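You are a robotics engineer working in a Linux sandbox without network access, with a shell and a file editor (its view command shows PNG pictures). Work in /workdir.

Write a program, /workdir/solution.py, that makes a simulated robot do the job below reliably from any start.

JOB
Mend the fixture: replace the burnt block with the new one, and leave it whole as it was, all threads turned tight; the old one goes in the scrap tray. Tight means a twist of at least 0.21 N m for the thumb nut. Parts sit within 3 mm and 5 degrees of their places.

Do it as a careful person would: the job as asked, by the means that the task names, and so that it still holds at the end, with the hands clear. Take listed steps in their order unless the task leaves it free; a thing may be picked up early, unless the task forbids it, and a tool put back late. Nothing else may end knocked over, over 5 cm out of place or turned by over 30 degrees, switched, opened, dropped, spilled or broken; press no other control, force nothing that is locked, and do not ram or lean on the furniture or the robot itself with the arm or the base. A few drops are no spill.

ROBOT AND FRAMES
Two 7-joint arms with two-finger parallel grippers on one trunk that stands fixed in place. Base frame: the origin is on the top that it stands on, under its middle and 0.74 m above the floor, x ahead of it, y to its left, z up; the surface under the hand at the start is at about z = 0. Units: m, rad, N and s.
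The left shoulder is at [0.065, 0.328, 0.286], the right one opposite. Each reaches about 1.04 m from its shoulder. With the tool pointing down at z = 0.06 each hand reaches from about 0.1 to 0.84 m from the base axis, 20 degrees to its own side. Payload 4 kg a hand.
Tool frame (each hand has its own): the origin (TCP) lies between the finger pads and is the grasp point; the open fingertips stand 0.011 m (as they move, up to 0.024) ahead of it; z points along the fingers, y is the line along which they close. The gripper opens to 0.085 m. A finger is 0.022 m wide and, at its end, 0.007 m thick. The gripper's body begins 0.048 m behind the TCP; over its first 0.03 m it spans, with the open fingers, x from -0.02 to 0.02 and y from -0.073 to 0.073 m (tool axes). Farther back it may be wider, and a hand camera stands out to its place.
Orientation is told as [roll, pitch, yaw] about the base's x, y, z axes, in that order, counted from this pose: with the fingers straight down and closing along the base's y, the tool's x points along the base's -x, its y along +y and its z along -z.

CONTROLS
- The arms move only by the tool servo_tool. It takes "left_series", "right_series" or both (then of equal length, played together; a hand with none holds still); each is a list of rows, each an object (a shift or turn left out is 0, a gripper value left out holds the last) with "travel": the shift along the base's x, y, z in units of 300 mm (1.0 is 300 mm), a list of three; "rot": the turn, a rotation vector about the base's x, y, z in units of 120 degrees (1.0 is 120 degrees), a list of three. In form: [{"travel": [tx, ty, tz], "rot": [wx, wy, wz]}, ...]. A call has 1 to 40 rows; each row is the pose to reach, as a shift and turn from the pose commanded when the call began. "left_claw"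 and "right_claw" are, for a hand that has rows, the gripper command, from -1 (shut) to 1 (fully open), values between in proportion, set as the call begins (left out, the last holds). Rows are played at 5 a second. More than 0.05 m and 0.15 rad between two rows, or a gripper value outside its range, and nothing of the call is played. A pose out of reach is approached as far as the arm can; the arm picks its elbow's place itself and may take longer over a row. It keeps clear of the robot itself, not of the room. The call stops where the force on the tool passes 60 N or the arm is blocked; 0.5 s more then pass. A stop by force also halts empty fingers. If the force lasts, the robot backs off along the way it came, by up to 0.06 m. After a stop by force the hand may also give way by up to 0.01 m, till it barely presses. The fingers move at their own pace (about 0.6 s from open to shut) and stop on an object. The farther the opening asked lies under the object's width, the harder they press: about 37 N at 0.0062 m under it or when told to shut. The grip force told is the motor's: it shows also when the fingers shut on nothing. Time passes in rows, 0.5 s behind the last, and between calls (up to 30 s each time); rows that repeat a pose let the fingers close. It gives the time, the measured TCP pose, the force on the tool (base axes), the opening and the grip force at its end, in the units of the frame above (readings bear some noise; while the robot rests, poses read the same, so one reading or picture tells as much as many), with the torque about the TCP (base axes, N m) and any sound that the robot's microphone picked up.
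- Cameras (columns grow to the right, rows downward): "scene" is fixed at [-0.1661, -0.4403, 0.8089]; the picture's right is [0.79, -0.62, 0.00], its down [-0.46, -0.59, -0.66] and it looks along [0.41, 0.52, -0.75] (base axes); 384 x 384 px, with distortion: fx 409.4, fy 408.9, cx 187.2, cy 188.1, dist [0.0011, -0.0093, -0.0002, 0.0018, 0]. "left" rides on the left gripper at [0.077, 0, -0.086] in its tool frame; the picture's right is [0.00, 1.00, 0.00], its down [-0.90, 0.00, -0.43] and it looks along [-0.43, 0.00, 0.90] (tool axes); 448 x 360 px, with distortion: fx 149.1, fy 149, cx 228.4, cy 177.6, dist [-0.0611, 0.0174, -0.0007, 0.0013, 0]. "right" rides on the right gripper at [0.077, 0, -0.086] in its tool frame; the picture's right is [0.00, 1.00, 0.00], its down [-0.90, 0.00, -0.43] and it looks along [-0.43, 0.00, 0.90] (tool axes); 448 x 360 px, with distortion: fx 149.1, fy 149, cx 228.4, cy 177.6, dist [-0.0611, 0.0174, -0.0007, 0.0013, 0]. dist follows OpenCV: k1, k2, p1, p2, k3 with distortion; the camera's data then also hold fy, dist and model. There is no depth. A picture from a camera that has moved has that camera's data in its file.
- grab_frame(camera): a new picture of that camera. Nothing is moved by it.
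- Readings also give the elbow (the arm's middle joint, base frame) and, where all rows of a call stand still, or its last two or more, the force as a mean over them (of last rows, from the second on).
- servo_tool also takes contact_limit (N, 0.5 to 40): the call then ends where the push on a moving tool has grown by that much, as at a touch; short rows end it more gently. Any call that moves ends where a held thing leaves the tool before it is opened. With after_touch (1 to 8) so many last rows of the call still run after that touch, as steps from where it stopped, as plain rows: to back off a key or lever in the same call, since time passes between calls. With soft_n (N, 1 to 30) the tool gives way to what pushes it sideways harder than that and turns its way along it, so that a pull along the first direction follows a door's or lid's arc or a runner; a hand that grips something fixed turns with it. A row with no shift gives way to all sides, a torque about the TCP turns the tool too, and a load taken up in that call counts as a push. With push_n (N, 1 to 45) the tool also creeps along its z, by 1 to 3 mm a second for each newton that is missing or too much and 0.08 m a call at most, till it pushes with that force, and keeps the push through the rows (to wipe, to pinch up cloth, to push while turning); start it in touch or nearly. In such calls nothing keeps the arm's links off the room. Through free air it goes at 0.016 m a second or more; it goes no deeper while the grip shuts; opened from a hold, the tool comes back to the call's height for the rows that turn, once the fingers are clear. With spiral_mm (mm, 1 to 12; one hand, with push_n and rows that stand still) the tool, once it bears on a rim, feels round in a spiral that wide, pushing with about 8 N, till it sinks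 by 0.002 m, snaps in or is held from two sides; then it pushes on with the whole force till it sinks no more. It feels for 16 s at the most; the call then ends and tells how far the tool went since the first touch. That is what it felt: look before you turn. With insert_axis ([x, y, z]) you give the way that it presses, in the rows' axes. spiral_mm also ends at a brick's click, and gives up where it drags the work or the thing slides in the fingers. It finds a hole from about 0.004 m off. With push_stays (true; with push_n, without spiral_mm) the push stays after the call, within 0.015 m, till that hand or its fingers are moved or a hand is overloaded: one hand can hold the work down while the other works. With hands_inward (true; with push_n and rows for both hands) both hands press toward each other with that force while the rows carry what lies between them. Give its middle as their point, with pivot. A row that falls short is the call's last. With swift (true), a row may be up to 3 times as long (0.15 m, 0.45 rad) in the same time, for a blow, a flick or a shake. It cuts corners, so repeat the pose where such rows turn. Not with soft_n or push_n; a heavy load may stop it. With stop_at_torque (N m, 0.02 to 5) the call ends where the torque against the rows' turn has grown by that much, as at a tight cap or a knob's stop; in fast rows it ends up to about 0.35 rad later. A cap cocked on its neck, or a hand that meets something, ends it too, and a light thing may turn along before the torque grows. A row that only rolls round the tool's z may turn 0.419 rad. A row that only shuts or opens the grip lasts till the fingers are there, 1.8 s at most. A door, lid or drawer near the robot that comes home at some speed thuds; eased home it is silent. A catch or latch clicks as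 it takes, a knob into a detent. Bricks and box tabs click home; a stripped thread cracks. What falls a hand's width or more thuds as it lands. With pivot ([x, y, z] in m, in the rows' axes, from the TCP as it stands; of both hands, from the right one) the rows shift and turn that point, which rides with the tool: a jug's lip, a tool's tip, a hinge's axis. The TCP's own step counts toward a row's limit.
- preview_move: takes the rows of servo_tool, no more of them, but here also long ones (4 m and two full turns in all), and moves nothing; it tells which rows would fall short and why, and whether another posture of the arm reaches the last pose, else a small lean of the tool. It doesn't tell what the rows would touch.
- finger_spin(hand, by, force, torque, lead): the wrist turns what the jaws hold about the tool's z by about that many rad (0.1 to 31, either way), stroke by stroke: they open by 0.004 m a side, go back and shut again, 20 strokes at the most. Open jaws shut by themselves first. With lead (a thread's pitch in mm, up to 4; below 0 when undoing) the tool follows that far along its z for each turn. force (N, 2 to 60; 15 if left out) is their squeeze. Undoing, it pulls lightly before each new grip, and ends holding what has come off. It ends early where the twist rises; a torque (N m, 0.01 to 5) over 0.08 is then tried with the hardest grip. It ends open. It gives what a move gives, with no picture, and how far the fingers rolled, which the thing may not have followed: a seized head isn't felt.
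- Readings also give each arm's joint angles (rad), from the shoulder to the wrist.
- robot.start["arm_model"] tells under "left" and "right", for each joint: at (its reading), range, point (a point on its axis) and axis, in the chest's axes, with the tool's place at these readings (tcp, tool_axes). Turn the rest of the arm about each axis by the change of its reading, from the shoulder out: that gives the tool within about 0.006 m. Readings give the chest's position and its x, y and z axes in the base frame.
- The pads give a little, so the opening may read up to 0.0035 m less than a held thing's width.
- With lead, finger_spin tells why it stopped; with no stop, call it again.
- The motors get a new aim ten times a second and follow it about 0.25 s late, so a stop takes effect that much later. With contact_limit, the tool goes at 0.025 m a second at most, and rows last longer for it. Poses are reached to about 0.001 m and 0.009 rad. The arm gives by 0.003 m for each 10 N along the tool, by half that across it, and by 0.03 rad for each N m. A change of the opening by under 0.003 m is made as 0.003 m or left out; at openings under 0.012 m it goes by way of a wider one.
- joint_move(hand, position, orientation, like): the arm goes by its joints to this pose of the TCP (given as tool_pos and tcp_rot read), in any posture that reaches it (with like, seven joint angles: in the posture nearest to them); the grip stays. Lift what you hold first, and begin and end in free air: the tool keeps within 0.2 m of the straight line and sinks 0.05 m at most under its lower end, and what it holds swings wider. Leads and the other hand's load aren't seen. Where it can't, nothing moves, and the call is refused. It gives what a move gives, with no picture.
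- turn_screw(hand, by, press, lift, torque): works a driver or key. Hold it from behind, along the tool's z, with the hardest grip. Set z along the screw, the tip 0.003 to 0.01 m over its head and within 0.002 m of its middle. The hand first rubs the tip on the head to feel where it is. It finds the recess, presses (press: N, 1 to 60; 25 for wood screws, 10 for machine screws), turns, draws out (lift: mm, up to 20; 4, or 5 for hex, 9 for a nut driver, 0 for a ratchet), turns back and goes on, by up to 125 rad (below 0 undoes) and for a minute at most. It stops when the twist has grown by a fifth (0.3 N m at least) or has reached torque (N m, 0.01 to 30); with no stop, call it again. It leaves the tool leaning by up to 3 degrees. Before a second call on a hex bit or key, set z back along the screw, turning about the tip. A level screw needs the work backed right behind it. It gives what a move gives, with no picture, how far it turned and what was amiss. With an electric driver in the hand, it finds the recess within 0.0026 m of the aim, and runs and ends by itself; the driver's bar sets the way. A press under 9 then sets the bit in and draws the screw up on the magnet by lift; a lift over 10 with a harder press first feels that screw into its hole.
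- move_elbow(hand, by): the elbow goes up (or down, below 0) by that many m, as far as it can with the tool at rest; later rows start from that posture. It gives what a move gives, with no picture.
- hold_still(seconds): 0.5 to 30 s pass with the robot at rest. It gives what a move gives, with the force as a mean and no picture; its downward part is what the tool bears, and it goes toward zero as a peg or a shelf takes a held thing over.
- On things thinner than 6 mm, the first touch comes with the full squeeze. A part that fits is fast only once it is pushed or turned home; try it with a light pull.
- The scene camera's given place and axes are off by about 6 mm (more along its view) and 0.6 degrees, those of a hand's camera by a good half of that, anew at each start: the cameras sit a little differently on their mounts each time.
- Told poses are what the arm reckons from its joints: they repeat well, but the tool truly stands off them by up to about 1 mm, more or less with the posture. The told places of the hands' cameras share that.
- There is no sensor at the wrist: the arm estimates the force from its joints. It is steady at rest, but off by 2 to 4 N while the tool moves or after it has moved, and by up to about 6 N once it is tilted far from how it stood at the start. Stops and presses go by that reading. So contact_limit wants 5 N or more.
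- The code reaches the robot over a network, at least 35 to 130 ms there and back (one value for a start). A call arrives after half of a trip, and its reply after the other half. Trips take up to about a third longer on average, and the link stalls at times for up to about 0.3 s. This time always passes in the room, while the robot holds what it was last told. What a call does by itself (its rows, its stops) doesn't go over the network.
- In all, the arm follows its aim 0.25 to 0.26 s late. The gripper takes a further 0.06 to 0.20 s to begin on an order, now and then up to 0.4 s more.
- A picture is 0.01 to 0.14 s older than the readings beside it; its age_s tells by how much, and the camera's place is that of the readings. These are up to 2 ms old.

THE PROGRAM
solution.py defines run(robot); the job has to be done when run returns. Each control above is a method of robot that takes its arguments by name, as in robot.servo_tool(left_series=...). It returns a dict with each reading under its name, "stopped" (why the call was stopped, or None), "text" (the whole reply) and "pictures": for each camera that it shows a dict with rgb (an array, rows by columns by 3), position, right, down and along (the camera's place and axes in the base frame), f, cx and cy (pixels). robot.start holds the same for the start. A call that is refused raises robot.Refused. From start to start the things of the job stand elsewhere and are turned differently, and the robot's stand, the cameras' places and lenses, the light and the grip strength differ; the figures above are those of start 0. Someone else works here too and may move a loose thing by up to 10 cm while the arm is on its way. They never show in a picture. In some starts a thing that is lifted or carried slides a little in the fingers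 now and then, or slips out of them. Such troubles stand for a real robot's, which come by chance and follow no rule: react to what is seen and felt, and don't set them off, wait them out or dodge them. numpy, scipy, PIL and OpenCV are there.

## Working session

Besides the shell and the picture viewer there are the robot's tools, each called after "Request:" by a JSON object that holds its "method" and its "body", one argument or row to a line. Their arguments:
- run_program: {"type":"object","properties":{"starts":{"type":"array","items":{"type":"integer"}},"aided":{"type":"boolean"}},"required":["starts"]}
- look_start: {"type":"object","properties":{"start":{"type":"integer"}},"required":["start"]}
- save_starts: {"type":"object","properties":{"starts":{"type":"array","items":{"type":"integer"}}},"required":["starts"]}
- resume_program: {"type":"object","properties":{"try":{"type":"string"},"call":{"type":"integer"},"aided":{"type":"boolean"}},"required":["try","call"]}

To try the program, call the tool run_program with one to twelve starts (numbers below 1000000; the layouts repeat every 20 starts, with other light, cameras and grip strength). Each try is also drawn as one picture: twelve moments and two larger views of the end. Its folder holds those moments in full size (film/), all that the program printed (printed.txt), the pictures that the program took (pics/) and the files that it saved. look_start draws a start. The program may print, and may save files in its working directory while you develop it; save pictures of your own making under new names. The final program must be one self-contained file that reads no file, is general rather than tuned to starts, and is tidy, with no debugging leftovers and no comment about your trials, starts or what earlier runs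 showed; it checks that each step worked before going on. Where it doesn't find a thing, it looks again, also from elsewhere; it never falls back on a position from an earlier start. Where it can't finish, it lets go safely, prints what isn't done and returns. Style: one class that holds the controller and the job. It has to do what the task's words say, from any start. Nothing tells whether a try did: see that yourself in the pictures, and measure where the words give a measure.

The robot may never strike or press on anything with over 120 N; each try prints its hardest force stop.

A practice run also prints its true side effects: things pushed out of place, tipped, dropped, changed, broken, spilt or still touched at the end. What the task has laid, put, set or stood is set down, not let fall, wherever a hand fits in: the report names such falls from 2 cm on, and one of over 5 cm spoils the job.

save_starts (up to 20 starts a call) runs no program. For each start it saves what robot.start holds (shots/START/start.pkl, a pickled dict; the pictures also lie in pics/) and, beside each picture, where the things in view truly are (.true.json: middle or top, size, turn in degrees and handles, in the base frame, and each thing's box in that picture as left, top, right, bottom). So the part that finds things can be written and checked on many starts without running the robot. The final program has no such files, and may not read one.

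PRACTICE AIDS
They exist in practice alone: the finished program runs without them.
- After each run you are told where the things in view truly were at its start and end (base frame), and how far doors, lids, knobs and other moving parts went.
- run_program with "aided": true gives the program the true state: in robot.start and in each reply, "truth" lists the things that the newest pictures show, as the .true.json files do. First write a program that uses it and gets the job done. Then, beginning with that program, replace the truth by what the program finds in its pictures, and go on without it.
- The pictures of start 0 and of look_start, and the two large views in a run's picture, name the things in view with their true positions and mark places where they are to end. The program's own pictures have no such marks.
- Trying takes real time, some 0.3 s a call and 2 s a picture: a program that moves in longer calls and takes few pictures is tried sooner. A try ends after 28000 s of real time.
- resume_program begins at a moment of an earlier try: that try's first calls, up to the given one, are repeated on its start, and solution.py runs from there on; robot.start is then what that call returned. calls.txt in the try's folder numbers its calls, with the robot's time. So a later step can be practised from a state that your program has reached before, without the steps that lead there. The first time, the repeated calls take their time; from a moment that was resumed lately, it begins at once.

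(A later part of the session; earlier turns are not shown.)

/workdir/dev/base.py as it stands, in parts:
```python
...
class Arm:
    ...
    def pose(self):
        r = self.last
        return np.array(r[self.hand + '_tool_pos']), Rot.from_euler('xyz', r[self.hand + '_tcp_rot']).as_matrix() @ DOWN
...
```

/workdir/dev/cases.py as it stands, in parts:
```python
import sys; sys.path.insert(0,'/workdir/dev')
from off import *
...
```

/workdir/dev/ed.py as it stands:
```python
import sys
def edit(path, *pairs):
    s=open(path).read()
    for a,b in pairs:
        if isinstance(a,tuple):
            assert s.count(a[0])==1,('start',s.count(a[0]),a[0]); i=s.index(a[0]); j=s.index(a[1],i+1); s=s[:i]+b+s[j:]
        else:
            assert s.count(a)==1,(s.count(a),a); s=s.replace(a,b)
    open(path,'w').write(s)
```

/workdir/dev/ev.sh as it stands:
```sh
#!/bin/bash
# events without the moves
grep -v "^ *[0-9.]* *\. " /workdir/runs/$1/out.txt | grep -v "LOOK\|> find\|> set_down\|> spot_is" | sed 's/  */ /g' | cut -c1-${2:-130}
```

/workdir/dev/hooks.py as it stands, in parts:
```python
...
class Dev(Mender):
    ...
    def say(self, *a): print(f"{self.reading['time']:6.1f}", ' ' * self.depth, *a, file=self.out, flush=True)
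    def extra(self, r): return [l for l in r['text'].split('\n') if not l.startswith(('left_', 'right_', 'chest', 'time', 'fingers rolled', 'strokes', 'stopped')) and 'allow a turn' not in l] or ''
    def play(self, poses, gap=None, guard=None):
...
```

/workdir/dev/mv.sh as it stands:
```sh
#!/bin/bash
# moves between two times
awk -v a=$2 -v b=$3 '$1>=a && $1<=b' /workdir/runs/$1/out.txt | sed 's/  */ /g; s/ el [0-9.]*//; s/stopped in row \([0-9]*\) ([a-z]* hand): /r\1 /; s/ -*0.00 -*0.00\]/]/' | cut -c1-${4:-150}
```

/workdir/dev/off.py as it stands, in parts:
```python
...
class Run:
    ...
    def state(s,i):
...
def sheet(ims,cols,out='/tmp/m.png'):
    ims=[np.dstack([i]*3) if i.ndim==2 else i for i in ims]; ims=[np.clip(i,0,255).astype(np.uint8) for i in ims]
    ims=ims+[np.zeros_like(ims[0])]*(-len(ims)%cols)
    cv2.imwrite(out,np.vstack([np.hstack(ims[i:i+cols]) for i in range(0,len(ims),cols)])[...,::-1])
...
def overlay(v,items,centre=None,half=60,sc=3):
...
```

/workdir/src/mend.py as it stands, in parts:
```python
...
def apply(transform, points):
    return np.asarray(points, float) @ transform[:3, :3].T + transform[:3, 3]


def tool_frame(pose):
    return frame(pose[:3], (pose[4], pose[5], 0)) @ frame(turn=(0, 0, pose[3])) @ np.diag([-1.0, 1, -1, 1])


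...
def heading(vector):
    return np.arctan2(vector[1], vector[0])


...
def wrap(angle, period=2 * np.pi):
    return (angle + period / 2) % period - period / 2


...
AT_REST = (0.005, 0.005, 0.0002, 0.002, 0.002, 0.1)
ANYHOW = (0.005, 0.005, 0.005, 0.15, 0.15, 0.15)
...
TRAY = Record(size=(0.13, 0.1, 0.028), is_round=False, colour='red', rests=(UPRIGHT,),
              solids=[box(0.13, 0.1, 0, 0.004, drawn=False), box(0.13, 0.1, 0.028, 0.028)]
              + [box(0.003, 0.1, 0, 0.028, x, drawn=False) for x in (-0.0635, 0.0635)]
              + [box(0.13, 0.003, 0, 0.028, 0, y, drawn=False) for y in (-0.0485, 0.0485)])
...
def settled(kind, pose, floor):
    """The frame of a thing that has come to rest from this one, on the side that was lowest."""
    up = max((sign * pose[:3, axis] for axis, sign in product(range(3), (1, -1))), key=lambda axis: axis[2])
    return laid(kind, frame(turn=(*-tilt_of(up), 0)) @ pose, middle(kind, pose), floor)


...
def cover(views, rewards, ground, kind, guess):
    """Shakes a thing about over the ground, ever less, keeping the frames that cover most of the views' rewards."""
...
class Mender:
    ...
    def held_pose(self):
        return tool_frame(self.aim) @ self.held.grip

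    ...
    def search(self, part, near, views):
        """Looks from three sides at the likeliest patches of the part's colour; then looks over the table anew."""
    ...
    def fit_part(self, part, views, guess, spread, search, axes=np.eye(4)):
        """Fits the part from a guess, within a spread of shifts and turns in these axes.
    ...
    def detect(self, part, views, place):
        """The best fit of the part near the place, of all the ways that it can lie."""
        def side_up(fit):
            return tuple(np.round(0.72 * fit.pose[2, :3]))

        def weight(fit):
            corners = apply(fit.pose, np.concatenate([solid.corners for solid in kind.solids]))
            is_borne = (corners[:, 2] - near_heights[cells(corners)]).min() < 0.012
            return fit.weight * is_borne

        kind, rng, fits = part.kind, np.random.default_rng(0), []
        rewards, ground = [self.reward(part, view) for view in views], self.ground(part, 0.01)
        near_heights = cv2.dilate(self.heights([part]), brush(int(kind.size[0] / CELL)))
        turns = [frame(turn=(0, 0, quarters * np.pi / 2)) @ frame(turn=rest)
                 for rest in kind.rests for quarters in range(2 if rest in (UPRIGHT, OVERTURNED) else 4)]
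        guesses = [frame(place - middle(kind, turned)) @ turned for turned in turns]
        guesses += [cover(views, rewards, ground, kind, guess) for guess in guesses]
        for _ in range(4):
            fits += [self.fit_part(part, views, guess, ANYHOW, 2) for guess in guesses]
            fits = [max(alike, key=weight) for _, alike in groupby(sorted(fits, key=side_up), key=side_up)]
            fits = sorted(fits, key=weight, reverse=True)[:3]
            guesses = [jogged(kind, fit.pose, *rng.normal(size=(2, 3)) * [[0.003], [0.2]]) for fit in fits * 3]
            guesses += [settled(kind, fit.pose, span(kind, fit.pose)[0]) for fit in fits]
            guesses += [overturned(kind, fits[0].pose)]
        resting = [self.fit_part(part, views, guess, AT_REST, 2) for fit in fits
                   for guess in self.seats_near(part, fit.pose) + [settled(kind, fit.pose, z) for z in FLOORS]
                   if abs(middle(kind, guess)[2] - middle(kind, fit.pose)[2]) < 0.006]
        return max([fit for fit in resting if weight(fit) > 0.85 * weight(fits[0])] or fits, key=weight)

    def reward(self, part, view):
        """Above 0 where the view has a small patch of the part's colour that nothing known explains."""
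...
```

View /workdir/runs/026_start13/film.png

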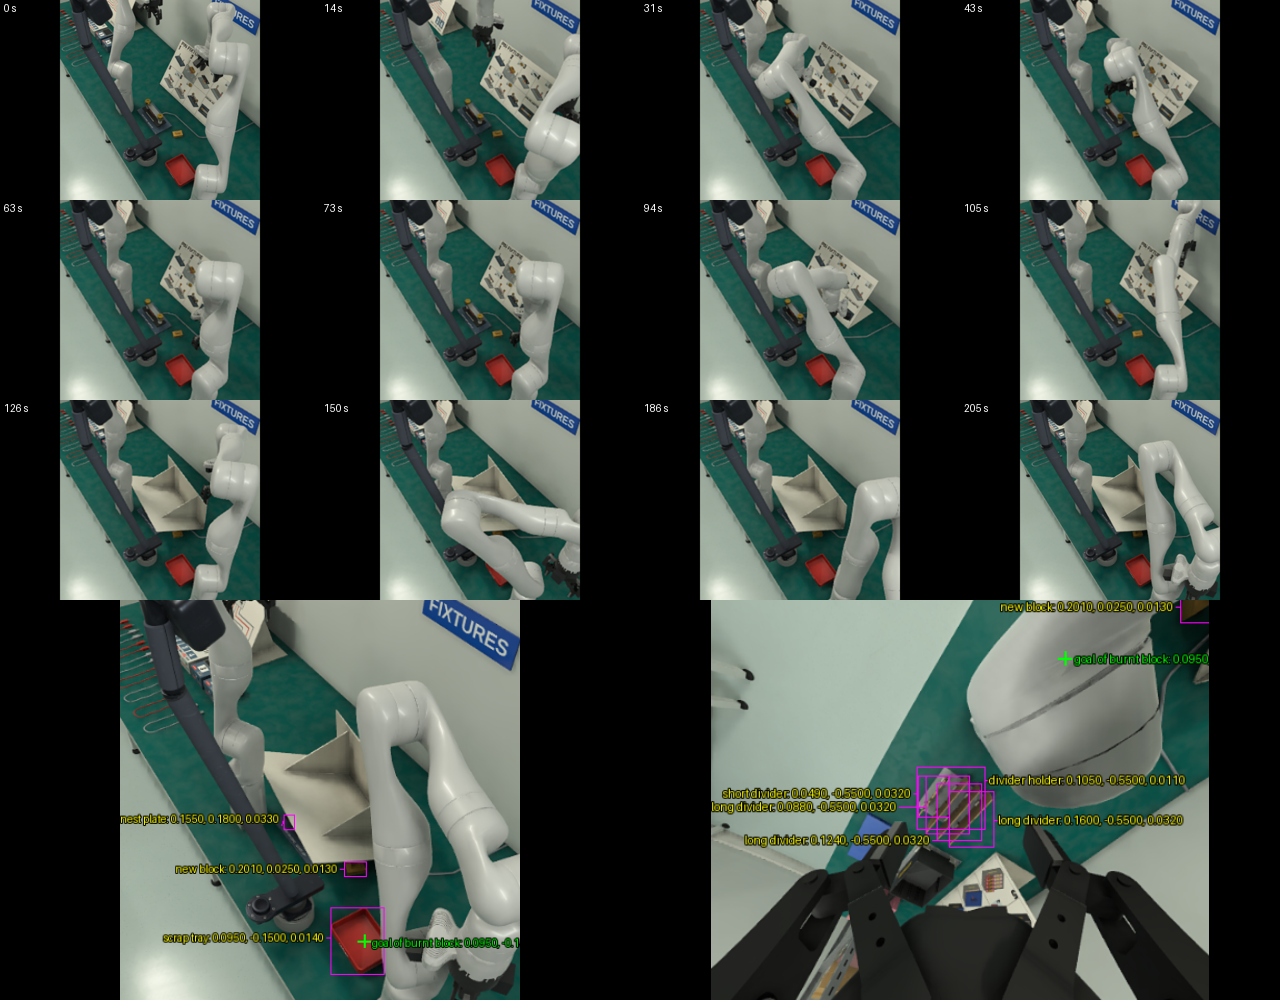

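```bash
cd /workdir; sed -i "s/'fingers rolled', 'strokes', 'stopped'))/'fingers rolled', 'strokes', 'stopped', 'stops so far'))/" dev/hooks.py; dev/ev.sh 026_start4 150 | awk '$1>365 && $1<400 || $1>630 && $1<660 || $1>755 && $1<900' | grep -v "> sink\|> grasp\|> pick"; echo; dev/mv.sh 026_start4 806 819 200
```

```text
 372.9 < pick FALSE
 374.2 fit sleeve 0.16 at [204.6 190.4 88.5] moved [-0.6 0.8 -0.0] E [-0.4 -0.6 52.5] yaw -0.0 tilt 0/0
 374.2 fit sleeve 0.96 at [205.2 190.7 36.0] moved [-0.2 1.1 -0.0] E [0.2 -0.3 -0.0] yaw -0.0 tilt 0/0
 385.5 > lay_aside sleeve
 398.0 fit sleeve 0.96 at [280.4 -79.4 -0.0] moved [0.4 0.6 -0.0] E [0.4 -0.4 -0.0] yaw -0.0 tilt 0/0
 398.0 > take_off sleeve
 630.6 fit bridge bar 0.96 at [110.5 120.8 0.2] moved [-0.3 0.4 0.1] E [0.5 -0.2 0.2] yaw 0.1 tilt 0/0
 638.9 < pick FALSE
 640.1 fit bridge bar 0.00 at [103.8 120.2 0.0] moved [-7.5 -0.6 0.0] E [27.8 -0.8 0.0] yaw 0.0 tilt 0/180
 640.1 > search bridge bar
 649.3 DETECT bridge bar 0.77 place [77.5 117.5 20.0] at [76.5 120.6 11.3] up [0.00 -0.00 -1.00] E [0.5 -0.4 0.2] yaw 0.2 tilt 0/180
 659.2 fit bridge bar 0.91 at [76.5 120.8 22.3] moved [0.0 0.2 0.1] E [0.5 -0.2 0.3] yaw 0.2 tilt 0/180
 761.3 < pick FALSE
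 766.0 JOINT MOVE [0.1 -0.3 -0.3 1.8 -0.1 1.6 -0.3] 
 772.1 fit bridge bar 0.00 at [275.5 -127.3 0.0] moved [-2.5 -9.0 0.0] E [22.5 12.7 -2.0] yaw 25.1 tilt 0/90
 772.1 > search bridge bar
 779.6 DETECT bridge bar 0.87 place [257.5 -137.5 20.0] at [252.8 -140.2 13.2] up [-0.94 -0.35 0.00] E [-5.9 -2.3 0.2] yaw 0.4 tilt 90/90
 787.0 fit bridge bar 0.96 at [263.2 -136.4 13.2] moved [0.1 -0.1 -0.0] E [-5.7 -2.4 0.2] yaw 0.5 tilt 90/90
 792.2 NOT SQUARE bridge bar width 0.022 up in tool [-0.00 1.00 0.00] at [-0.5 -11.0 13.8]
 797.8 > lay_aside bridge bar
 825.0 fit bridge bar 0.00 at [199.1 -82.7 0.0] moved [-0.9 -2.7 0.0] E [0.1 27.3 0.0] yaw -0.3 tilt 0/180
 825.0 > search bridge bar
 833.9 DETECT bridge bar 0.74 place [245.0 -107.5 20.0] at [199.2 -111.0 11.1] up [0.00 -0.00 -1.00] E [0.2 -1.0 0.1] yaw -0.3 tilt 0/180
 842.6 fit bridge bar 0.87 at [199.6 -110.7 22.1] moved [0.4 0.2 -0.0] E [0.6 -0.7 0.1] yaw -0.4 tilt 0/180
 847.7 NOT SQUARE bridge bar width 0.026 up in tool [0.52 -0.00 0.85] at [-33.5 0.0 28.3]
 853.2 > lay_aside bridge bar
 868.7 fit bridge bar 0.08 at [197.6 -71.5 76.0] moved [-0.2 -3.8 0.0] E [-56.7 53.4 65.0] yaw 32.8 tilt 90/0
 868.7 > search bridge bar
 878.5 DETECT bridge bar 0.84 place [275.0 -147.5 20.0] at [246.3 -117.8 11.2] up [-0.00 0.00 1.00] E [0.3 -0.8 0.2] yaw 0.3 tilt 0/0
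 886.0 fit bridge bar 0.99 at [246.3 -117.7 0.2] moved [0.0 0.1 0.0] E [0.3 -0.7 0.2] yaw 0.4 tilt 0/0
 896.5 > mount bridge bar

 806.5 . 8 to [200.5 -68.3 45.5] [-3.14 -1.02 -0.00] err [0.6 0.6 1.3] [-6 13 -1] F [-1 -1 -3] gap [22.0] q [1.7 1.2 0.7 1.5 -0.2 1.6 -0.9] STOP r8 the force on the tool changed by as much as was aske
 807.6 . 2 to [201.1 -67.7 44.4] [-3.15 -1.01 -0.00] err [-0.3 -0.2 0.9] [3 7 -2] F [-3 -1 2] gap [22.0] q [1.7 1.2 0.7 1.5 -0.2 1.6 -0.9] 
 808.5 . 2 to [200.5 -68.3 45.5] [-3.14 -1.02 -0.00] err [0.1 -0.1 0.1] [-0 15 -2] F [-2 -2 -3] gap [22.0] q [1.7 1.2 0.7 1.5 -0.2 1.6 -0.9] STOP r1 the force on the tool changed by as much as was ask
 809.5 . 2 to [200.6 -68.4 43.2] [-3.14 -1.00 -0.00] err [-0.6 1.2 0.8] [4 17 -2] F [1 -4 -6] gap [22.0] q [1.7 1.2 0.7 1.5 -0.2 1.5 -0.9] 
 810.5 . 2 to [200.5 -68.3 45.5] [-3.14 -1.02 -0.00] err [-0.9 0.9 -1.3] [5 29 -5] F [-1 -1 -3] gap [22.0] q [1.7 1.2 0.7 1.5 -0.2 1.5 -0.9] STOP r1 the force on the tool changed by as much as was ask
 811.5 . 2 to [199.6 -67.4 41.8] [-3.14 -0.99 -0.01] err [0.5 0.1 0.4] [-3 12 1] F [0 -2 -5] gap [22.0] q [1.7 1.2 0.7 1.5 -0.2 1.5 -0.9] 
 812.7 . 2 to [200.5 -68.3 45.5] [-3.14 -1.02 -0.00] err [-0.9 0.4 -0.3] [1 20 -5] F [-2 -1 -2] gap [22.0] q [1.7 1.2 0.7 1.5 -0.2 1.6 -0.9] STOP r2 the force on the tool changed by as much as was ask
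 813.7 . 2 to [199.6 -67.9 42.8] [-3.14 -1.00 -0.01] err [0.2 0.1 0.1] [2 14 -4] F [-1 -2 -7] gap [22.0] q [1.7 1.2 0.7 1.5 -0.2 1.5 -0.9] 
 814.8 . 5 to [200.5 -68.3 32.5] [-3.14 -1.02 -0.00] err [-0.9 0.9 11.2] [6 31 -14] F [-1 -3 -4] gap [22.0] q [1.7 1.2 0.7 1.5 -0.2 1.5 -0.9] STOP r2 the force on the tool changed by as much as was as
 815.8 . 2 to [199.6 -67.4 41.3] [-3.13 -0.99 -0.02] err [-0.4 0.4 0.8] [-6 12 6] F [1 -2 -6] gap [22.0] q [1.7 1.2 0.7 1.5 -0.2 1.5 -0.9] 
 816.7 . 4 to [200.5 -68.3 32.5] [-3.14 -1.02 -0.00] err [-2.1 2.7 9.7] [12 44 -18] F [0 -1 -0] gap [22.0] q [1.7 1.2 0.7 1.5 -0.2 1.5 -0.9] STOP r2 the force on the tool passed its limit at 60 N (the
 817.8 . 2 to [198.4 -65.6 39.8] [-3.13 -0.98 -0.02] err [0.1 -0.2 0.5] [1 9 -3] F [-1 -3 0] gap [22.0] q [1.7 1.2 0.7 1.5 -0.2 1.5 -0.9] ['stops so far: 1, the hardest at 60 N']
 818.8 . 4 to [200.5 -68.3 32.5] [-3.14 -1.02 -0.00] err [-2.2 2.9 8.0] [7 53 -17] F [-2 -4 3] gap [22.0] q [1.7 1.2 0.7 1.5 -0.2 1.5 -0.9] STOP r2 the force on the tool changed by as much as was aske
```

```bash
cd /workdir/dev; cat > /tmp/t3.py <<'EOF'
import sys; sys.path.insert(0,'/workdir/dev')
from off import *
R=Run('026_start4'); ims=[]
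for i,l in enumerate(R.L):
    if 639<l['time']<870 and any(abs(l['time']-t)<0.3 for t in (640.1,659.2,772.1,779.6,787.0,825.0,868.7)) or 797<l['time']<806 or 660<l['time']<760 or 853<l['time']<862:
        m,v,l=R.state(i); p=m.bar; pose=m.held_pose() if m.held is p else p.pose
        im=overlay(v,[(p.kind.solids,pose)],half=100,sc=1.5); cv2.putText(im,f"{l['time']:.0f}",(2,14),0,0.5,(255,255,0)); ims.append(im)
print(len(ims)); sheet(ims[:16],4)
EOF
python /tmp/t3.py; ../dev/ev.sh 026_start4 150 | awk '$1>659 && $1<762'
```

```text
22
 659.2 fit bridge bar 0.91 at [76.5 120.8 22.3] moved [0.0 0.2 0.1] E [0.5 -0.2 0.3] yaw 0.2 tilt 0/180
 664.3 NOT SQUARE bridge bar width 0.026 up in tool [-0.25 -0.00 0.97] at [2.0 0.0 7.2]
 669.9 > lay_aside bridge bar
 686.9 fit bridge bar 0.23 at [246.0 -73.9 76.0] moved [3.8 -1.7 -0.0] E [-44.5 45.3 65.0] yaw -50.2 tilt 90/180
 686.9 > search bridge bar
 696.1 DETECT bridge bar 0.71 place [265.0 -95.0 20.0] at [298.5 -129.2 11.2] up [-0.00 0.00 -1.00] E [0.5 -1.2 0.1] yaw -0.0 tilt 0/180
 696.1 > pick bridge bar
 696.1 > grasp bridge bar
 696.1 preview right hand would fall short: row 6 (row 6: the arm would meet the robot's body; short by 0.003 m and 0.087 rad; another posture of the 
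 705.1 fit bridge bar 0.85 at [298.4 -128.8 22.1] moved [-0.1 0.4 -0.0] E [0.4 -0.8 0.1] yaw 0.1 tilt 0/180
 710.2 NOT SQUARE bridge bar width 0.026 up in tool [0.52 0.00 0.85] at [-3.2 -0.0 10.1]
 715.7 > lay_aside bridge bar
 715.7 preview right hand would fall short: row 9 (row 9: joint 3, 7 at its end (1 is at the shoulder); short by 0.022 m and 0.017 rad; another postur
 734.6 fit bridge bar 0.08 at [232.2 -66.7 76.0] moved [4.4 1.1 0.0] E [-53.8 59.6 65.0] yaw 70.0 tilt 90/0
 734.6 > search bridge bar
 744.9 DETECT bridge bar 0.83 place [310.0 -150.0 20.0] at [278.5 -118.6 11.2] up [-0.00 0.00 1.00] E [0.5 -0.6 0.2] yaw -0.2 tilt 0/0
 744.9 > pick bridge bar
 744.9 > grasp bridge bar
 752.1 fit bridge bar 0.99 at [278.3 -118.3 0.3] moved [-0.3 0.4 0.1] E [0.3 -0.3 0.3] yaw -0.2 tilt 0/0
 761.3 < pick FALSE
```

View /tmp/m.png

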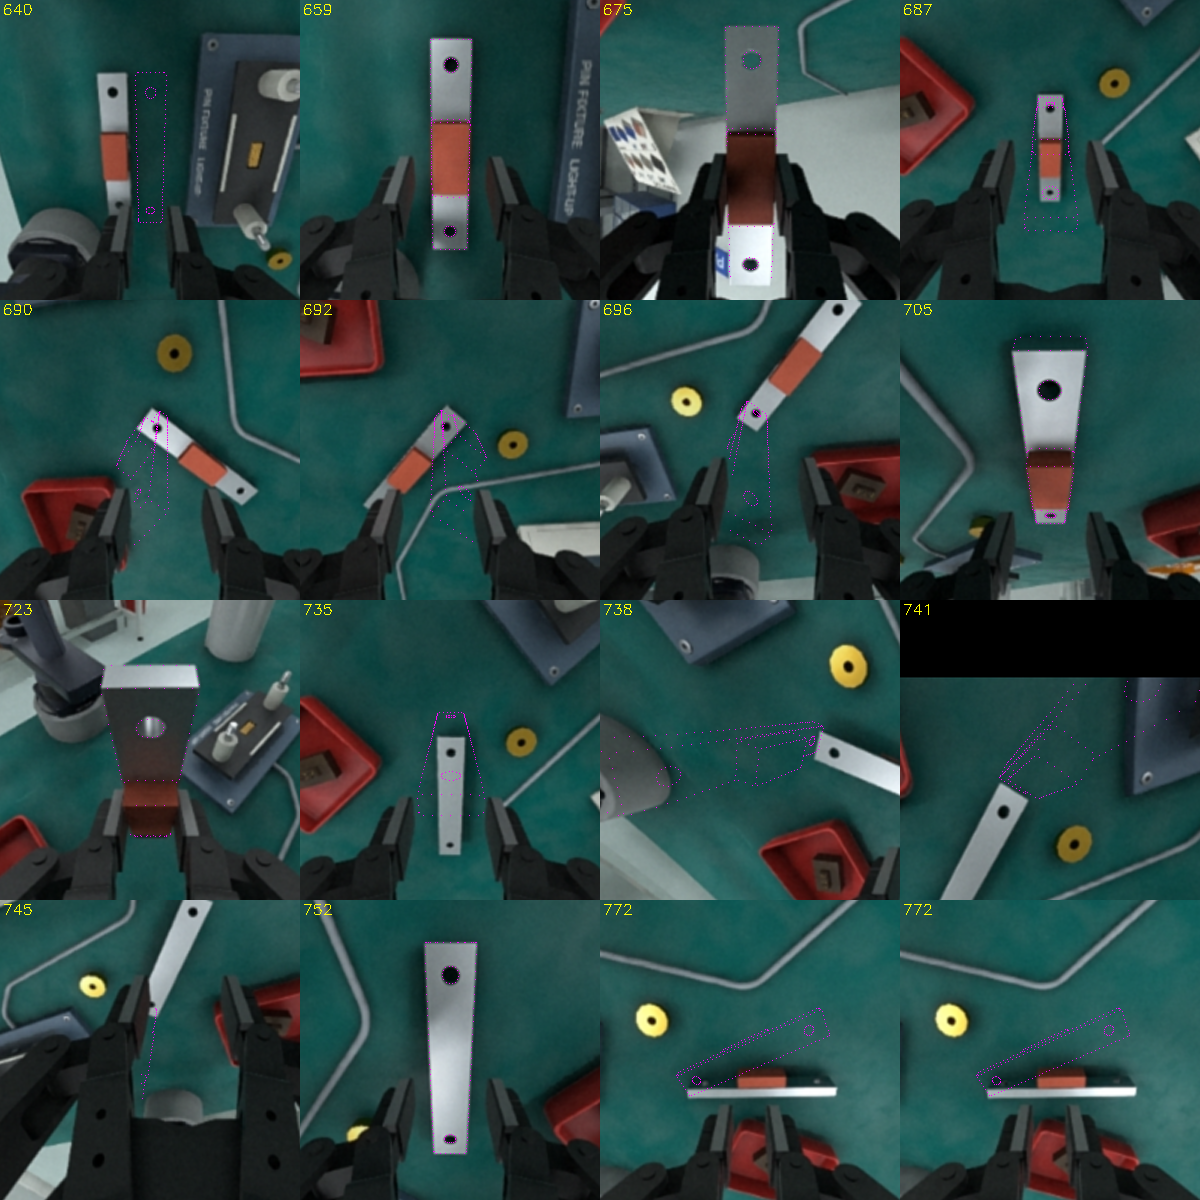

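```bash
cd /workdir/dev; cat > /tmp/t3.py <<'EOF'
import sys; sys.path.insert(0,'/workdir/dev')
from off import *
R=Run('026_start4'); ims=[]
for i,l in enumerate(R.L):
    if 786<l['time']<826:
        m,v,l=R.state(i); p=m.bar; pose=m.held_pose() if m.held is p else p.pose
        im=overlay(v,[(p.kind.solids,pose)],half=140,sc=1.5); cv2.putText(im,f"{l['time']:.0f}",(2,14),0,0.5,(255,255,0)); ims.append(im); print(l['time'],l['aim'],pose[:3,2])
        if m.held: 
            P=apply(tool_frame(np.r_[0.2005,-0.0683,0.0455,-3.14,-1.02,0]),[[0,0,z] for z in np.linspace(0,-0.36,13)]); print(P*1000)
print(len(ims)); sheet(ims[:3],3)
EOF
python /tmp/t3.py; ../dev/mv.sh 026_start4 797 807 160;  ../dev/mv.sh 026_start4 819 826 160
```

```text
787.0 [ 0.25 -0.14  0.06 -4.36 -0.    0.  ] [-0.94 -0.35  0.  ]
802.1 [ 0.2  -0.07  0.14 -3.14 -1.02 -0.  ] [ 0.   -0.52  0.85]
[[200.5  -68.3   45.5 ]
 [200.5  -42.74  61.2 ]
 [200.5  -17.17  76.9 ]
 [200.5    8.39  92.6 ]
 [200.5   33.95 108.3 ]
 [200.5   59.52 124.  ]
 [200.5   85.08 139.71]
 [200.5  110.64 155.41]
 [200.5  136.21 171.11]
 [200.5  161.77 186.81]
 [200.5  187.33 202.51]
 [200.5  212.9  218.21]
 [200.5  238.46 233.91]]
825.0 [ 0.2  -0.07  0.14 -3.13  0.    0.  ] [0. 0. 1.]
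3
 797.8 . 13 to [252.9 -140.3 145.0] [-4.36] err [0.5 -0.5 -0.6] [-9 4 -1] F [1 0 -2] gap [22.0] q [1.8 0.4 1.4 2.3 -0.6 0.8 -1.3] 
 797.8 > lay_aside bridge bar
 802.1 . 17 to [200.5 -68.3 145.0] [-3.14 -1.02 -0.00] err [0.3 0.2 -0.7] [-6 -1 4] F [-2 -2 -2] gap [22.0] q [1.7 1.1 0.8 1.5 -0.1 1.7 -0.9] 
 802.1 > spot_is_free bridge bar
 802.1 LOOK 83
 802.1 > set_down bridge bar
 803.5 . 3 to [200.5 -68.3 85.5] [-3.14 -1.02 -0.00] err [0.9 -0.0 -0.4] [-9 1 4] F [-0 -3 -3] gap [22.0] q [1.7 1.2 0.8 1.5 -0.2 1.6 -0.9] 
 806.5 . 8 to [200.5 -68.3 45.5] [-3.14 -1.02 -0.00] err [0.6 0.6 1.3] [-6 13 -1] F [-1 -1 -3] gap [22.0] q [1.7 1.2 0.7 1.5 -0.2 1.6 -0.9] STOP r8 the force on
 819.8 . 2 to [198.3 -65.4 38.1] [-3.13 -0.97 -0.02] err [0.3 0.3 1.6] [-2 9 -2] F [-1 -4 4] gap [22.0] q [1.7 1.2 0.7 1.5 -0.2 1.5 -0.9] ['stops so far: 1, the
 821.2 . 1 to [198.3 -65.4 39.2] [-3.13 -0.97 -0.02] err [0.3 -0.2 1.6] [-5 -0 -1] F [-2 -3 4] gap [36.0] q [1.7 1.2 0.7 1.5 -0.2 1.5 -0.9] ['stops so far: 1, t
 822.8 . 5 to [198.3 -65.4 145.0] [-3.13 -0.97 -0.02] err [0.6 -0.2 0.2] [-5 -21 3] F [-1 -1 -2] gap [36.0] q [1.8 1.0 0.8 1.5 -0.1 1.7 -0.9] ['stops so far: 1,
 825.0 . 8 to [198.3 -65.4 145.0] [-3.13] err [0.5 -0.6 -0.1] [-1 -18 3] F [1 -1 0] gap [36.0] q [1.8 0.3 0.9 2.2 -0.3 0.8 -0.7] ['stops so far: 1, the hardest 
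 825.0 > find bridge bar
 825.0 LOOK 84
 825.0 fit bridge bar 0.00 at [199.1 -82.7 0.0] moved [-0.9 -2.7 0.0] E [0.1 27.3 0.0] yaw -0.3 tilt 0/180
 825.0 > search bridge bar
```

View /tmp/m.png

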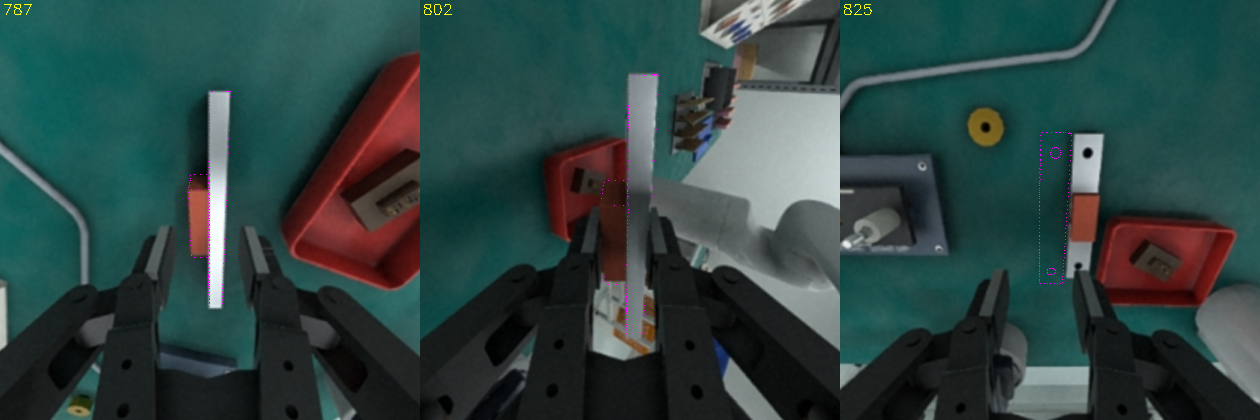

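```bash
cd /workdir; dev/mv.sh 026_start10 513 532 140; echo; dev/mv.sh 026_start11 640 662 140; echo; dev/ev.sh 026_start11 130 | awk '$1>658 && $1<720' | grep -v "> pick\|> grasp\|> sink"; echo; dev/ev.sh 026_start12 150 | sed -n 3,22p; dev/ev.sh 026_start6 130 | awk '$1>640 && $1<680'
```

```text
 514.5 . 14 to [410.4 -169.5 145.0] [-2.35] err [0.1 0.2 -0.5] [2 -1 -1] F [-0 -1 -1] gap [56.0] q [-0.0 0.5 -0.6 1.9 0.4 0.8 -0.0] 
 514.5 > mount nest plate
 518.0 . 14 to [204.4 229.8 145.0] [-1.57] err [-0.3 0.4 -0.1] [5 3 -5] F [2 -0 -1] gap [56.0] q [1.0 0.9 -0.7 1.2 0.6 1.2 -0.1] 
 519.0 . 2 to [204.4 229.8 131.1] [-1.57] err [0.1 -0.3 0.0] [4 -2 -0] F [2 -0 -2] gap [56.0] q [1.0 0.9 -0.7 1.2 0.6 1.2 -0.1] 
 519.0 > sits_true nest plate
 519.0 LOOK 48
 519.0 fit nest plate 0.63 at [204.3 230.1 108.8] moved [-0.1 0.6 -1.7] E [-0.6 1.1 1.8] yaw 0.2 tilt 0/0
 520.5 . 4 to [204.4 229.4 117.1] [-1.57] err [0.3 -0.2 -0.5] [4 -2 -0] F [1 -1 -1] gap [56.0] q [1.0 0.9 -0.7 1.3 0.6 1.2 -0.1] 
 521.5 . 2 to [204.4 229.4 117.1] [-1.57] err [0.3 0.0 -0.2] [4 -0 -0] F [1 -1 -1] gap [56.0] q [1.0 0.9 -0.7 1.3 0.6 1.2 -0.1] 
 521.5 > sink nest plate
 523.1 . 5 to [204.4 229.4 106.1] [-1.57] err [0.3 0.6 -0.2] [4 -2 -0] F [1 -1 -1] gap [56.0] q [1.0 0.9 -0.7 1.3 0.6 1.2 -0.1] 
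 523.1 > sink nest plate
 524.9 . 6 to [204.4 229.4 93.6] [-1.57] err [-0.3 0.1 -0.4] [4 -2 -0] F [2 -0 -1] gap [56.0] q [1.0 0.9 -0.7 1.3 0.6 1.1 -0.1] 
 524.9 > bed 
 527.8 . 11 to [204.4 229.4 46.6] [-1.57] err [-0.5 0.7 5.1] [4 -0 -0] F [2 -1 -0] gap [56.0] q [1.0 1.0 -0.6 1.3 0.6 1.0 -0.2] STOP r11 the
 528.7 . 2 to [203.9 230.1 49.3] [-1.57] err [0.1 0.7 2.4] [0 2 0] F [2 -4 5] gap [56.0] q [1.0 1.0 -0.6 1.3 0.6 1.0 -0.2] 
 528.7 < bed FALSE
 530.3 . 5 to [203.9 230.1 145.0] [-1.57] err [0.1 -0.5 -0.1] [0 -1 -0] F [2 -1 0] gap [56.0] q [1.0 0.9 -0.7 1.2 0.6 1.2 -0.1] 
 530.3 > lay_aside nest plate

 645.2 . 13 to [239.6 -19.5 145.0] [-1.89] err [-0.6 0.2 0.5] [-2 -1 -2] F [-0 0 -1] gap [18.9] q [0.3 0.6 -1.1 2.0 0.7 1.0 -0.5] 
 645.2 > mount sleeve
 647.7 . 9 to [154.7 189.9 145.0] [-2.07] err [-0.7 0.5 0.9] [2 -3 -6] F [-0 -2 -2] gap [18.3] q [0.9 0.9 -0.9 1.4 0.7 1.2 -0.9] 
 648.6 . 2 to [154.7 189.9 140.7] [-2.07] err [-0.7 0.4 0.0] [2 -3 -6] F [-0 0 0] gap [18.3] q [0.9 0.9 -0.9 1.4 0.7 1.2 -0.9] 
 648.6 > sits_true sleeve
 648.6 LOOK 59
 648.6 fit sleeve 0.88 at [153.6 189.3 110.6] moved [-0.7 -1.3 0.1] E [-0.4 -0.6 -1.4] yaw -0.0 tilt 0/1
 650.1 . 4 to [155.2 190.8 126.7] [-2.07] err [-0.7 -0.1 0.4] [2 -3 -6] F [-0 1 2] gap [18.3] q [0.9 0.9 -0.9 1.4 0.7 1.2 -0.9] 
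 651.2 . 2 to [155.2 190.8 126.7] [-2.07] err [0.1 -0.2 0.6] [2 8 -1] F [-2 -1 -1] gap [18.3] q [0.9 0.9 -0.9 1.5 0.7 1.2 -0.9] 
 651.2 > sink sleeve
 652.8 . 5 to [155.2 190.8 115.7] [-2.07] err [0.2 -0.5 0.1] [2 6 0] F [0 0 1] gap [18.3] q [0.9 0.9 -0.9 1.5 0.7 1.1 -0.9] 
 652.8 > sink sleeve
 654.1 . 6 to [155.2 190.8 103.2] [-2.07] err [0.1 -0.4 12.7] [2 6 0] F [-1 -0 -2] gap [18.3] q [0.9 0.9 -0.9 1.5 0.7 1.1 -0.9] STOP r3 the 
 655.0 . 2 to [155.3 190.4 113.5] [-2.07 0.01 0.00] err [-0.2 0.4 0.3] [0 0 0] F [-0 -0 -0] gap [18.3] q [0.9 0.9 -0.9 1.5 0.7 1.1 -0.9] 
 656.6 . 5 to [155.2 190.8 103.2] [-2.07] err [-0.4 0.3 1.4] [-5 -4 2] F [-2 -4 6] gap [18.3] q [0.9 0.9 -0.9 1.5 0.7 1.1 -0.9] 
 656.6 > bed 
 657.7 . 9 to [155.2 190.8 64.2] [-2.07] err [-0.4 0.2 40.4] [-5 -1 3] F [-0 -1 1] gap [18.3] q [0.9 0.9 -0.9 1.5 0.7 1.1 -0.9] STOP r2 the 
 658.7 . 2 to [154.8 191.0 102.2] [-2.08] err [0.0 0.1 2.4] [0 -3 -1] F [-1 -4 5] gap [18.3] q [0.9 0.9 -0.9 1.5 0.7 1.1 -0.9] 
 658.7 < bed FALSE
 659.9 . 3 to [154.8 191.0 145.0] [-2.08] err [0.5 0.5 0.2] [0 0 0] F [1 0 -2] gap [18.3] q [0.9 0.9 -0.9 1.4 0.7 1.2 -0.8] 
 659.9 > lay_aside sleeve

 658.7 < bed FALSE
 659.9 > lay_aside sleeve
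 673.0 fit sleeve 0.93 at [240.2 -19.1 -0.0] moved [0.2 0.9 -0.0] E [-0.8 -0.1 -0.0] yaw -0.0 tilt 0/0
 675.4 fit sleeve 0.97 at [240.7 -19.0 0.0] moved [0.5 0.1 0.0] E [-0.3 -0.0 0.0] yaw -0.0 tilt 0/0
 685.9 > mount sleeve
 689.3 > sits_true sleeve
 689.3 fit sleeve 0.94 at [154.9 190.6 110.4] moved [-0.1 0.0 0.1] E [-0.1 -0.5 -0.6] yaw -0.0 tilt 0/1
 704.2 > bed 
 709.3 fit sleeve 0.96 at [155.0 190.4 36.0] moved [0.1 0.0 0.0] E [0.0 0.4 0.0] yaw -0.0 tilt 0/0
 709.3 > put_on bridge bar
 713.9 fit bridge bar 0.92 at [20.6 180.4 0.1] moved [-0.2 0.2 0.0] E [-0.4 0.4 0.1] yaw 0.1 tilt 0/0
 717.3 fit bridge bar 0.95 at [20.6 180.4 0.1] moved [0.0 -0.0 0.1] E [-0.4 0.4 0.2] yaw 0.1 tilt 0/0

 44.0 > survey_table 
 44.0 > overview 
 49.4 > overview 
 52.0 > overview 
 55.3 > search scrap tray
 68.8 DETECT scrap tray 0.43 place [47.5 -197.5 20.0] at [31.3 -184.6 18.0] up [-0.00 -0.00 -1.00] E [-13.7 15.4 4.0] yaw -89.5 tilt 0/0
 68.8 > overview 
 84.5 DETECT scrap tray 0.38 place [47.5 -200.0 20.0] at [30.5 -211.5 17.9] up [0.00 -0.00 1.00] E [-14.5 -11.5 3.9] yaw 89.2 tilt 0/0
 84.5 > overview 
 106.6 DETECT scrap tray 0.56 place [45.0 -180.0 20.0] at [46.4 -199.8 13.9] up [-0.00 -0.00 1.00] E [1.4 0.2 -0.1] yaw 1.2 tilt 0/0
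 106.6 > search new block
 121.8 DETECT new block 0.72 place [145.0 -20.0 20.0] at [141.1 -21.3 8.1] up [-0.00 -0.00 1.00] E [0.1 0.7 -0.4] yaw 0.2 tilt 0/0
 121.8 > take_off thumb nut
 128.3 fit thumb nut 0.92 at [105.1 190.0 76.0] moved [-0.1 0.0 -0.0] E [0.1 0.0 0.5] yaw 0.0 tilt 0/0
 128.3 > pick thumb nut
 128.3 > unscrew thumb nut
 282.2 > comes_loose 
 284.2 < comes_loose FALSE
 290.2 > comes_loose 
 293.1 > lay_aside thumb nut
 640.9 > sink bridge bar
 642.5 > sink bridge bar
 644.4 > bed 
 648.2 fit bridge bar 0.93 at [204.6 129.2 54.1] moved [-0.3 -0.6 0.1] E [-0.4 -0.8 0.1] yaw 0.3 tilt 0/0
 648.2 > put_on thumb nut
 650.2 fit thumb nut 0.89 at [200.5 -40.8 0.0] moved [0.1 -0.4 0.0] E [-0.5 -0.8 -0.5] yaw 0.0 tilt 0/0
 650.2 > pick thumb nut
 650.2 > grasp thumb nut
 653.1 fit thumb nut 0.53 at [200.6 -40.2 0.0] moved [0.1 0.7 0.0] E [-0.4 -0.2 -0.5] yaw 0.0 tilt 0/0
 653.1 < grasp FALSE
 653.1 < pick FALSE
 654.7 fit thumb nut 0.88 at [200.5 -40.6 0.0] moved [0.0 0.3 0.0] E [-0.5 -0.6 -0.5] yaw 0.0 tilt 0/0
 654.7 > pick thumb nut
 654.7 > grasp thumb nut
 657.4 fit thumb nut 0.92 at [200.5 -39.9 0.0] moved [0.0 0.7 0.0] E [-0.5 0.1 -0.5] yaw 0.0 tilt 0/0
 667.7 > mount thumb nut
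 670.7 > sits_true thumb nut
 670.7 fit thumb nut 0.91 at [204.8 69.5 110.8] moved [-0.0 -0.6 -0.0] E [-0.2 0.5 0.3] yaw 0.0 tilt 0/0
 673.3 > sink thumb nut
 675.0 > bed 
 679.7 fit thumb nut 0.92 at [204.8 69.7 83.5] moved [-0.0 -0.1 -0.0] E [-0.2 -0.3 -0.0] yaw 0.0 tilt 0/0
 679.7 > screw_on thumb nut
```

```bash
cd /workdir; cat > dev/t_first.py <<'EOF'
import os; os.environ['OMP_NUM_THREADS']=os.environ['OPENBLAS_NUM_THREADS']='1'
import sys; sys.path.insert(0,'/workdir/dev')
from off import *
import re
from multiprocessing import Pool
cv2.setNumThreads(1)
def cases():
    for d in sorted(sum([glob.glob(f'/workdir/runs/{a}*') for a in (sys.argv[1:] or ['025','026'])],[])):
        looks=[]
        for l in open(d+'/out.txt'):
            if 'LOOK' in l: looks.append(int(l.split()[-1]))
            if '> search' in l or '> overview' in l: looks=[]
            if 'DETECT' in l and ('tray' in l or 'new block' in l):
                yield d.split('/')[-1],'tray' in l,looks[-3:],np.array([float(x) for x in re.search(r'place \[([^\]]*)',l).group(1).split()])/1000
                looks=[]
def one(c):
    name,tray,idx,place=c; R=Run(name); S=[R.state(i) for i in idx]; m=S[-1][0]; part=m.tray if tray else m.new; t0=time.time()
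    b=m.detect(part,[s[1] for s in S],place); true=R.L[-1]['parts'][-1][0] if tray else next(l['parts'][-2][0] for l in R.L if l['parts'][-2][0] is not None)
    return f"{name[1:]:11s} {'tray' if tray else 'new '} {b.score:.2f} e{np.linalg.norm((b.pose-true)[:3,3])*1000:.1f} y{np.degrees(wrap(heading(b.pose[:,0])-heading(true[:,0]),np.pi)):.0f} up{b.pose[2,2]:.2f} {time.time()-t0:.0f}s"
if __name__=='__main__':
    out=Pool(2).map(one,list(cases()),1)
    for i in range(0,len(out),3): print(' | '.join(out[i:i+3]))
EOF
cat > /tmp/e.py <<'EOF'
import sys; sys.path.insert(0,'/workdir/dev')
from ed import edit
edit('/workdir/src/mend.py',
("""        guesses += [cover(views, rewards, ground, kind, guess) for guess in guesses]
""","""        guesses += [cover(views, rewards, ground, kind, guess) for guess in guesses]
        guesses = guesses[len(turns):] + [settled(kind, guess, 0) for guess in guesses]
"""))
EOF
cd dev; python t_first.py; python /tmp/e.py; python t_first.py
```

```text
25_start12  tray 0.72 e0.3 y0 up1.00 3s | 25_start12  new  0.75 e0.0 y0 up1.00 4s | 25_start3   tray 0.73 e0.9 y-0 up1.00 3s
25_start3   new  0.78 e0.0 y-0 up1.00 4s | 26_start10  tray 0.68 e3.7 y-0 up1.00 3s | 26_start10  new  0.68 e0.0 y-0 up1.00 4s
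26_start11  tray 0.62 e1.8 y0 up1.00 3s | 26_start11  new  0.72 e0.0 y-0 up1.00 4s | 26_start12  tray 0.43 e38.4 y90 up-1.00 3s
26_start12  tray 0.38 e19.9 y88 up1.00 3s | 26_start12  tray 0.56 e0.5 y0 up1.00 3s | 26_start12  new  0.72 e0.0 y0 up1.00 4s
26_start13  tray 0.71 e0.0 y0 up1.00 3s | 26_start13  new  0.61 e0.0 y0 up1.00 5s | 26_start14  tray 0.63 e1.6 y1 up1.00 3s
26_start14  new  0.64 e0.0 y-0 up1.00 4s | 26_start14  new  0.00 e213.7 y-73 up0.11 4s | 26_start17  tray 0.61 e1.6 y0 up1.00 3s
26_start17  new  0.66 e0.0 y-0 up1.00 4s | 26_start18  tray 0.72 e1.4 y0 up1.00 3s | 26_start18  new  0.77 e0.0 y-0 up1.00 4s
26_start19  tray 0.62 e1.7 y1 up1.00 3s | 26_start19  new  0.73 e0.0 y-0 up1.00 5s | 26_start4   tray 0.65 e2.5 y0 up1.00 3s
26_start4   new  0.78 e0.0 y0 up1.00 5s | 26_start6   tray 0.64 e2.6 y0 up1.00 3s | 26_start6   new  0.62 e0.0 y-0 up1.00 5s
26_start6   new  0.00 e351.7 y-37 up-0.05 4s | 26_start7   tray 0.64 e2.8 y-0 up1.00 3s | 26_start7   new  0.74 e0.0 y0 up1.00 4s
26_start8   tray 0.64 e0.6 y0 up1.00 3s | 26_start8   new  0.77 e0.0 y-0 up1.00 4s
25_start12  tray 0.72 e0.3 y0 up1.00 3s | 25_start12  new  0.75 e0.0 y-0 up1.00 5s | 25_start3   tray 0.73 e0.9 y-0 up1.00 3s
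25_start3   new  0.78 e0.0 y-0 up1.00 5s | 26_start10  tray 0.68 e3.7 y-0 up1.00 3s | 26_start10  new  0.68 e0.0 y-0 up1.00 5s
26_start11  tray 0.62 e1.9 y0 up1.00 3s | 26_start11  new  0.72 e0.0 y-0 up1.00 5s | 26_start12  tray 0.43 e21.5 y90 up1.00 3s
26_start12  tray 0.33 e16.1 y89 up1.00 3s | 26_start12  tray 0.56 e0.5 y0 up1.00 3s | 26_start12  new  0.72 e0.0 y0 up1.00 5s
26_start13  tray 0.71 e0.0 y0 up1.00 3s | 26_start13  new  0.61 e0.0 y-0 up1.00 5s | 26_start14  tray 0.62 e1.6 y1 up1.00 3s
26_start14  new  0.64 e0.0 y-0 up1.00 5s | 26_start14  new  0.00 e248.3 y58 up-0.01 3s | 26_start17  tray 0.61 e1.6 y0 up1.00 3s
26_start17  new  0.66 e0.0 y0 up1.00 5s | 26_start18  tray 0.72 e1.4 y0 up1.00 3s | 26_start18  new  0.77 e0.0 y-0 up1.00 5s
26_start19  tray 0.63 e1.7 y1 up1.00 4s | 26_start19  new  0.73 e0.0 y-0 up1.00 5s | 26_start4   tray 0.65 e2.5 y0 up1.00 4s
26_start4   new  0.78 e0.0 y0 up1.00 5s | 26_start6   tray 0.64 e2.6 y0 up1.00 3s | 26_start6   new  0.62 e0.0 y0 up1.00 5s
26_start6   new  0.00 e366.1 y11 up-0.12 4s | 26_start7   tray 0.64 e2.8 y-0 up1.00 3s | 26_start7   new  0.74 e0.0 y-0 up1.00 5s
26_start8   tray 0.64 e0.6 y0 up1.00 3s | 26_start8   new  0.77 e0.0 y-0 up1.00 5s
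```

```bash
cd /workdir/dev; cat > /tmp/t4.py <<'EOF'
import sys; sys.path.insert(0,'/workdir/dev')
from off import *
R=Run('026_start12'); true=R.L[-1]['parts'][-1][0]; ims=[]
idx=[i for i,l in enumerate(R.L) if 56<l['time']<69][-3:]
S=[R.state(i) for i in idx]; m=S[-1][0]; V=[s[1] for s in S]
for v in V: ims.append(overlay(v,[(TRAY.solids,true)],half=100,sc=2))
for v in V:
    v2=Record(**vars(v)); v2.image=np.dstack([(m.reward(m.tray,v)+1)*127]*3); ims.append(overlay(v2,[(TRAY.solids,true)],half=100,sc=2))
sheet(ims,3)
for sp in (AT_REST,ANYHOW):
    f=m.fit_part(m.tray,V,true,sp,2); print(f.score,f.weight)
for v in V: print(m.fit_part(m.tray,[v],true,AT_REST,2).score)
f=m.detect(m.tray,V,np.array([0.0475,-0.1975,0.02])); print(f.score,f.weight)
EOF
python /tmp/t4.py
```

```text
0.6973320053250202 765.3939561952061
0.0 0.0
0.860988778181046
0.8172647784886597
0.8841365934465331
0.42707304727746037 328.12055331593024
```

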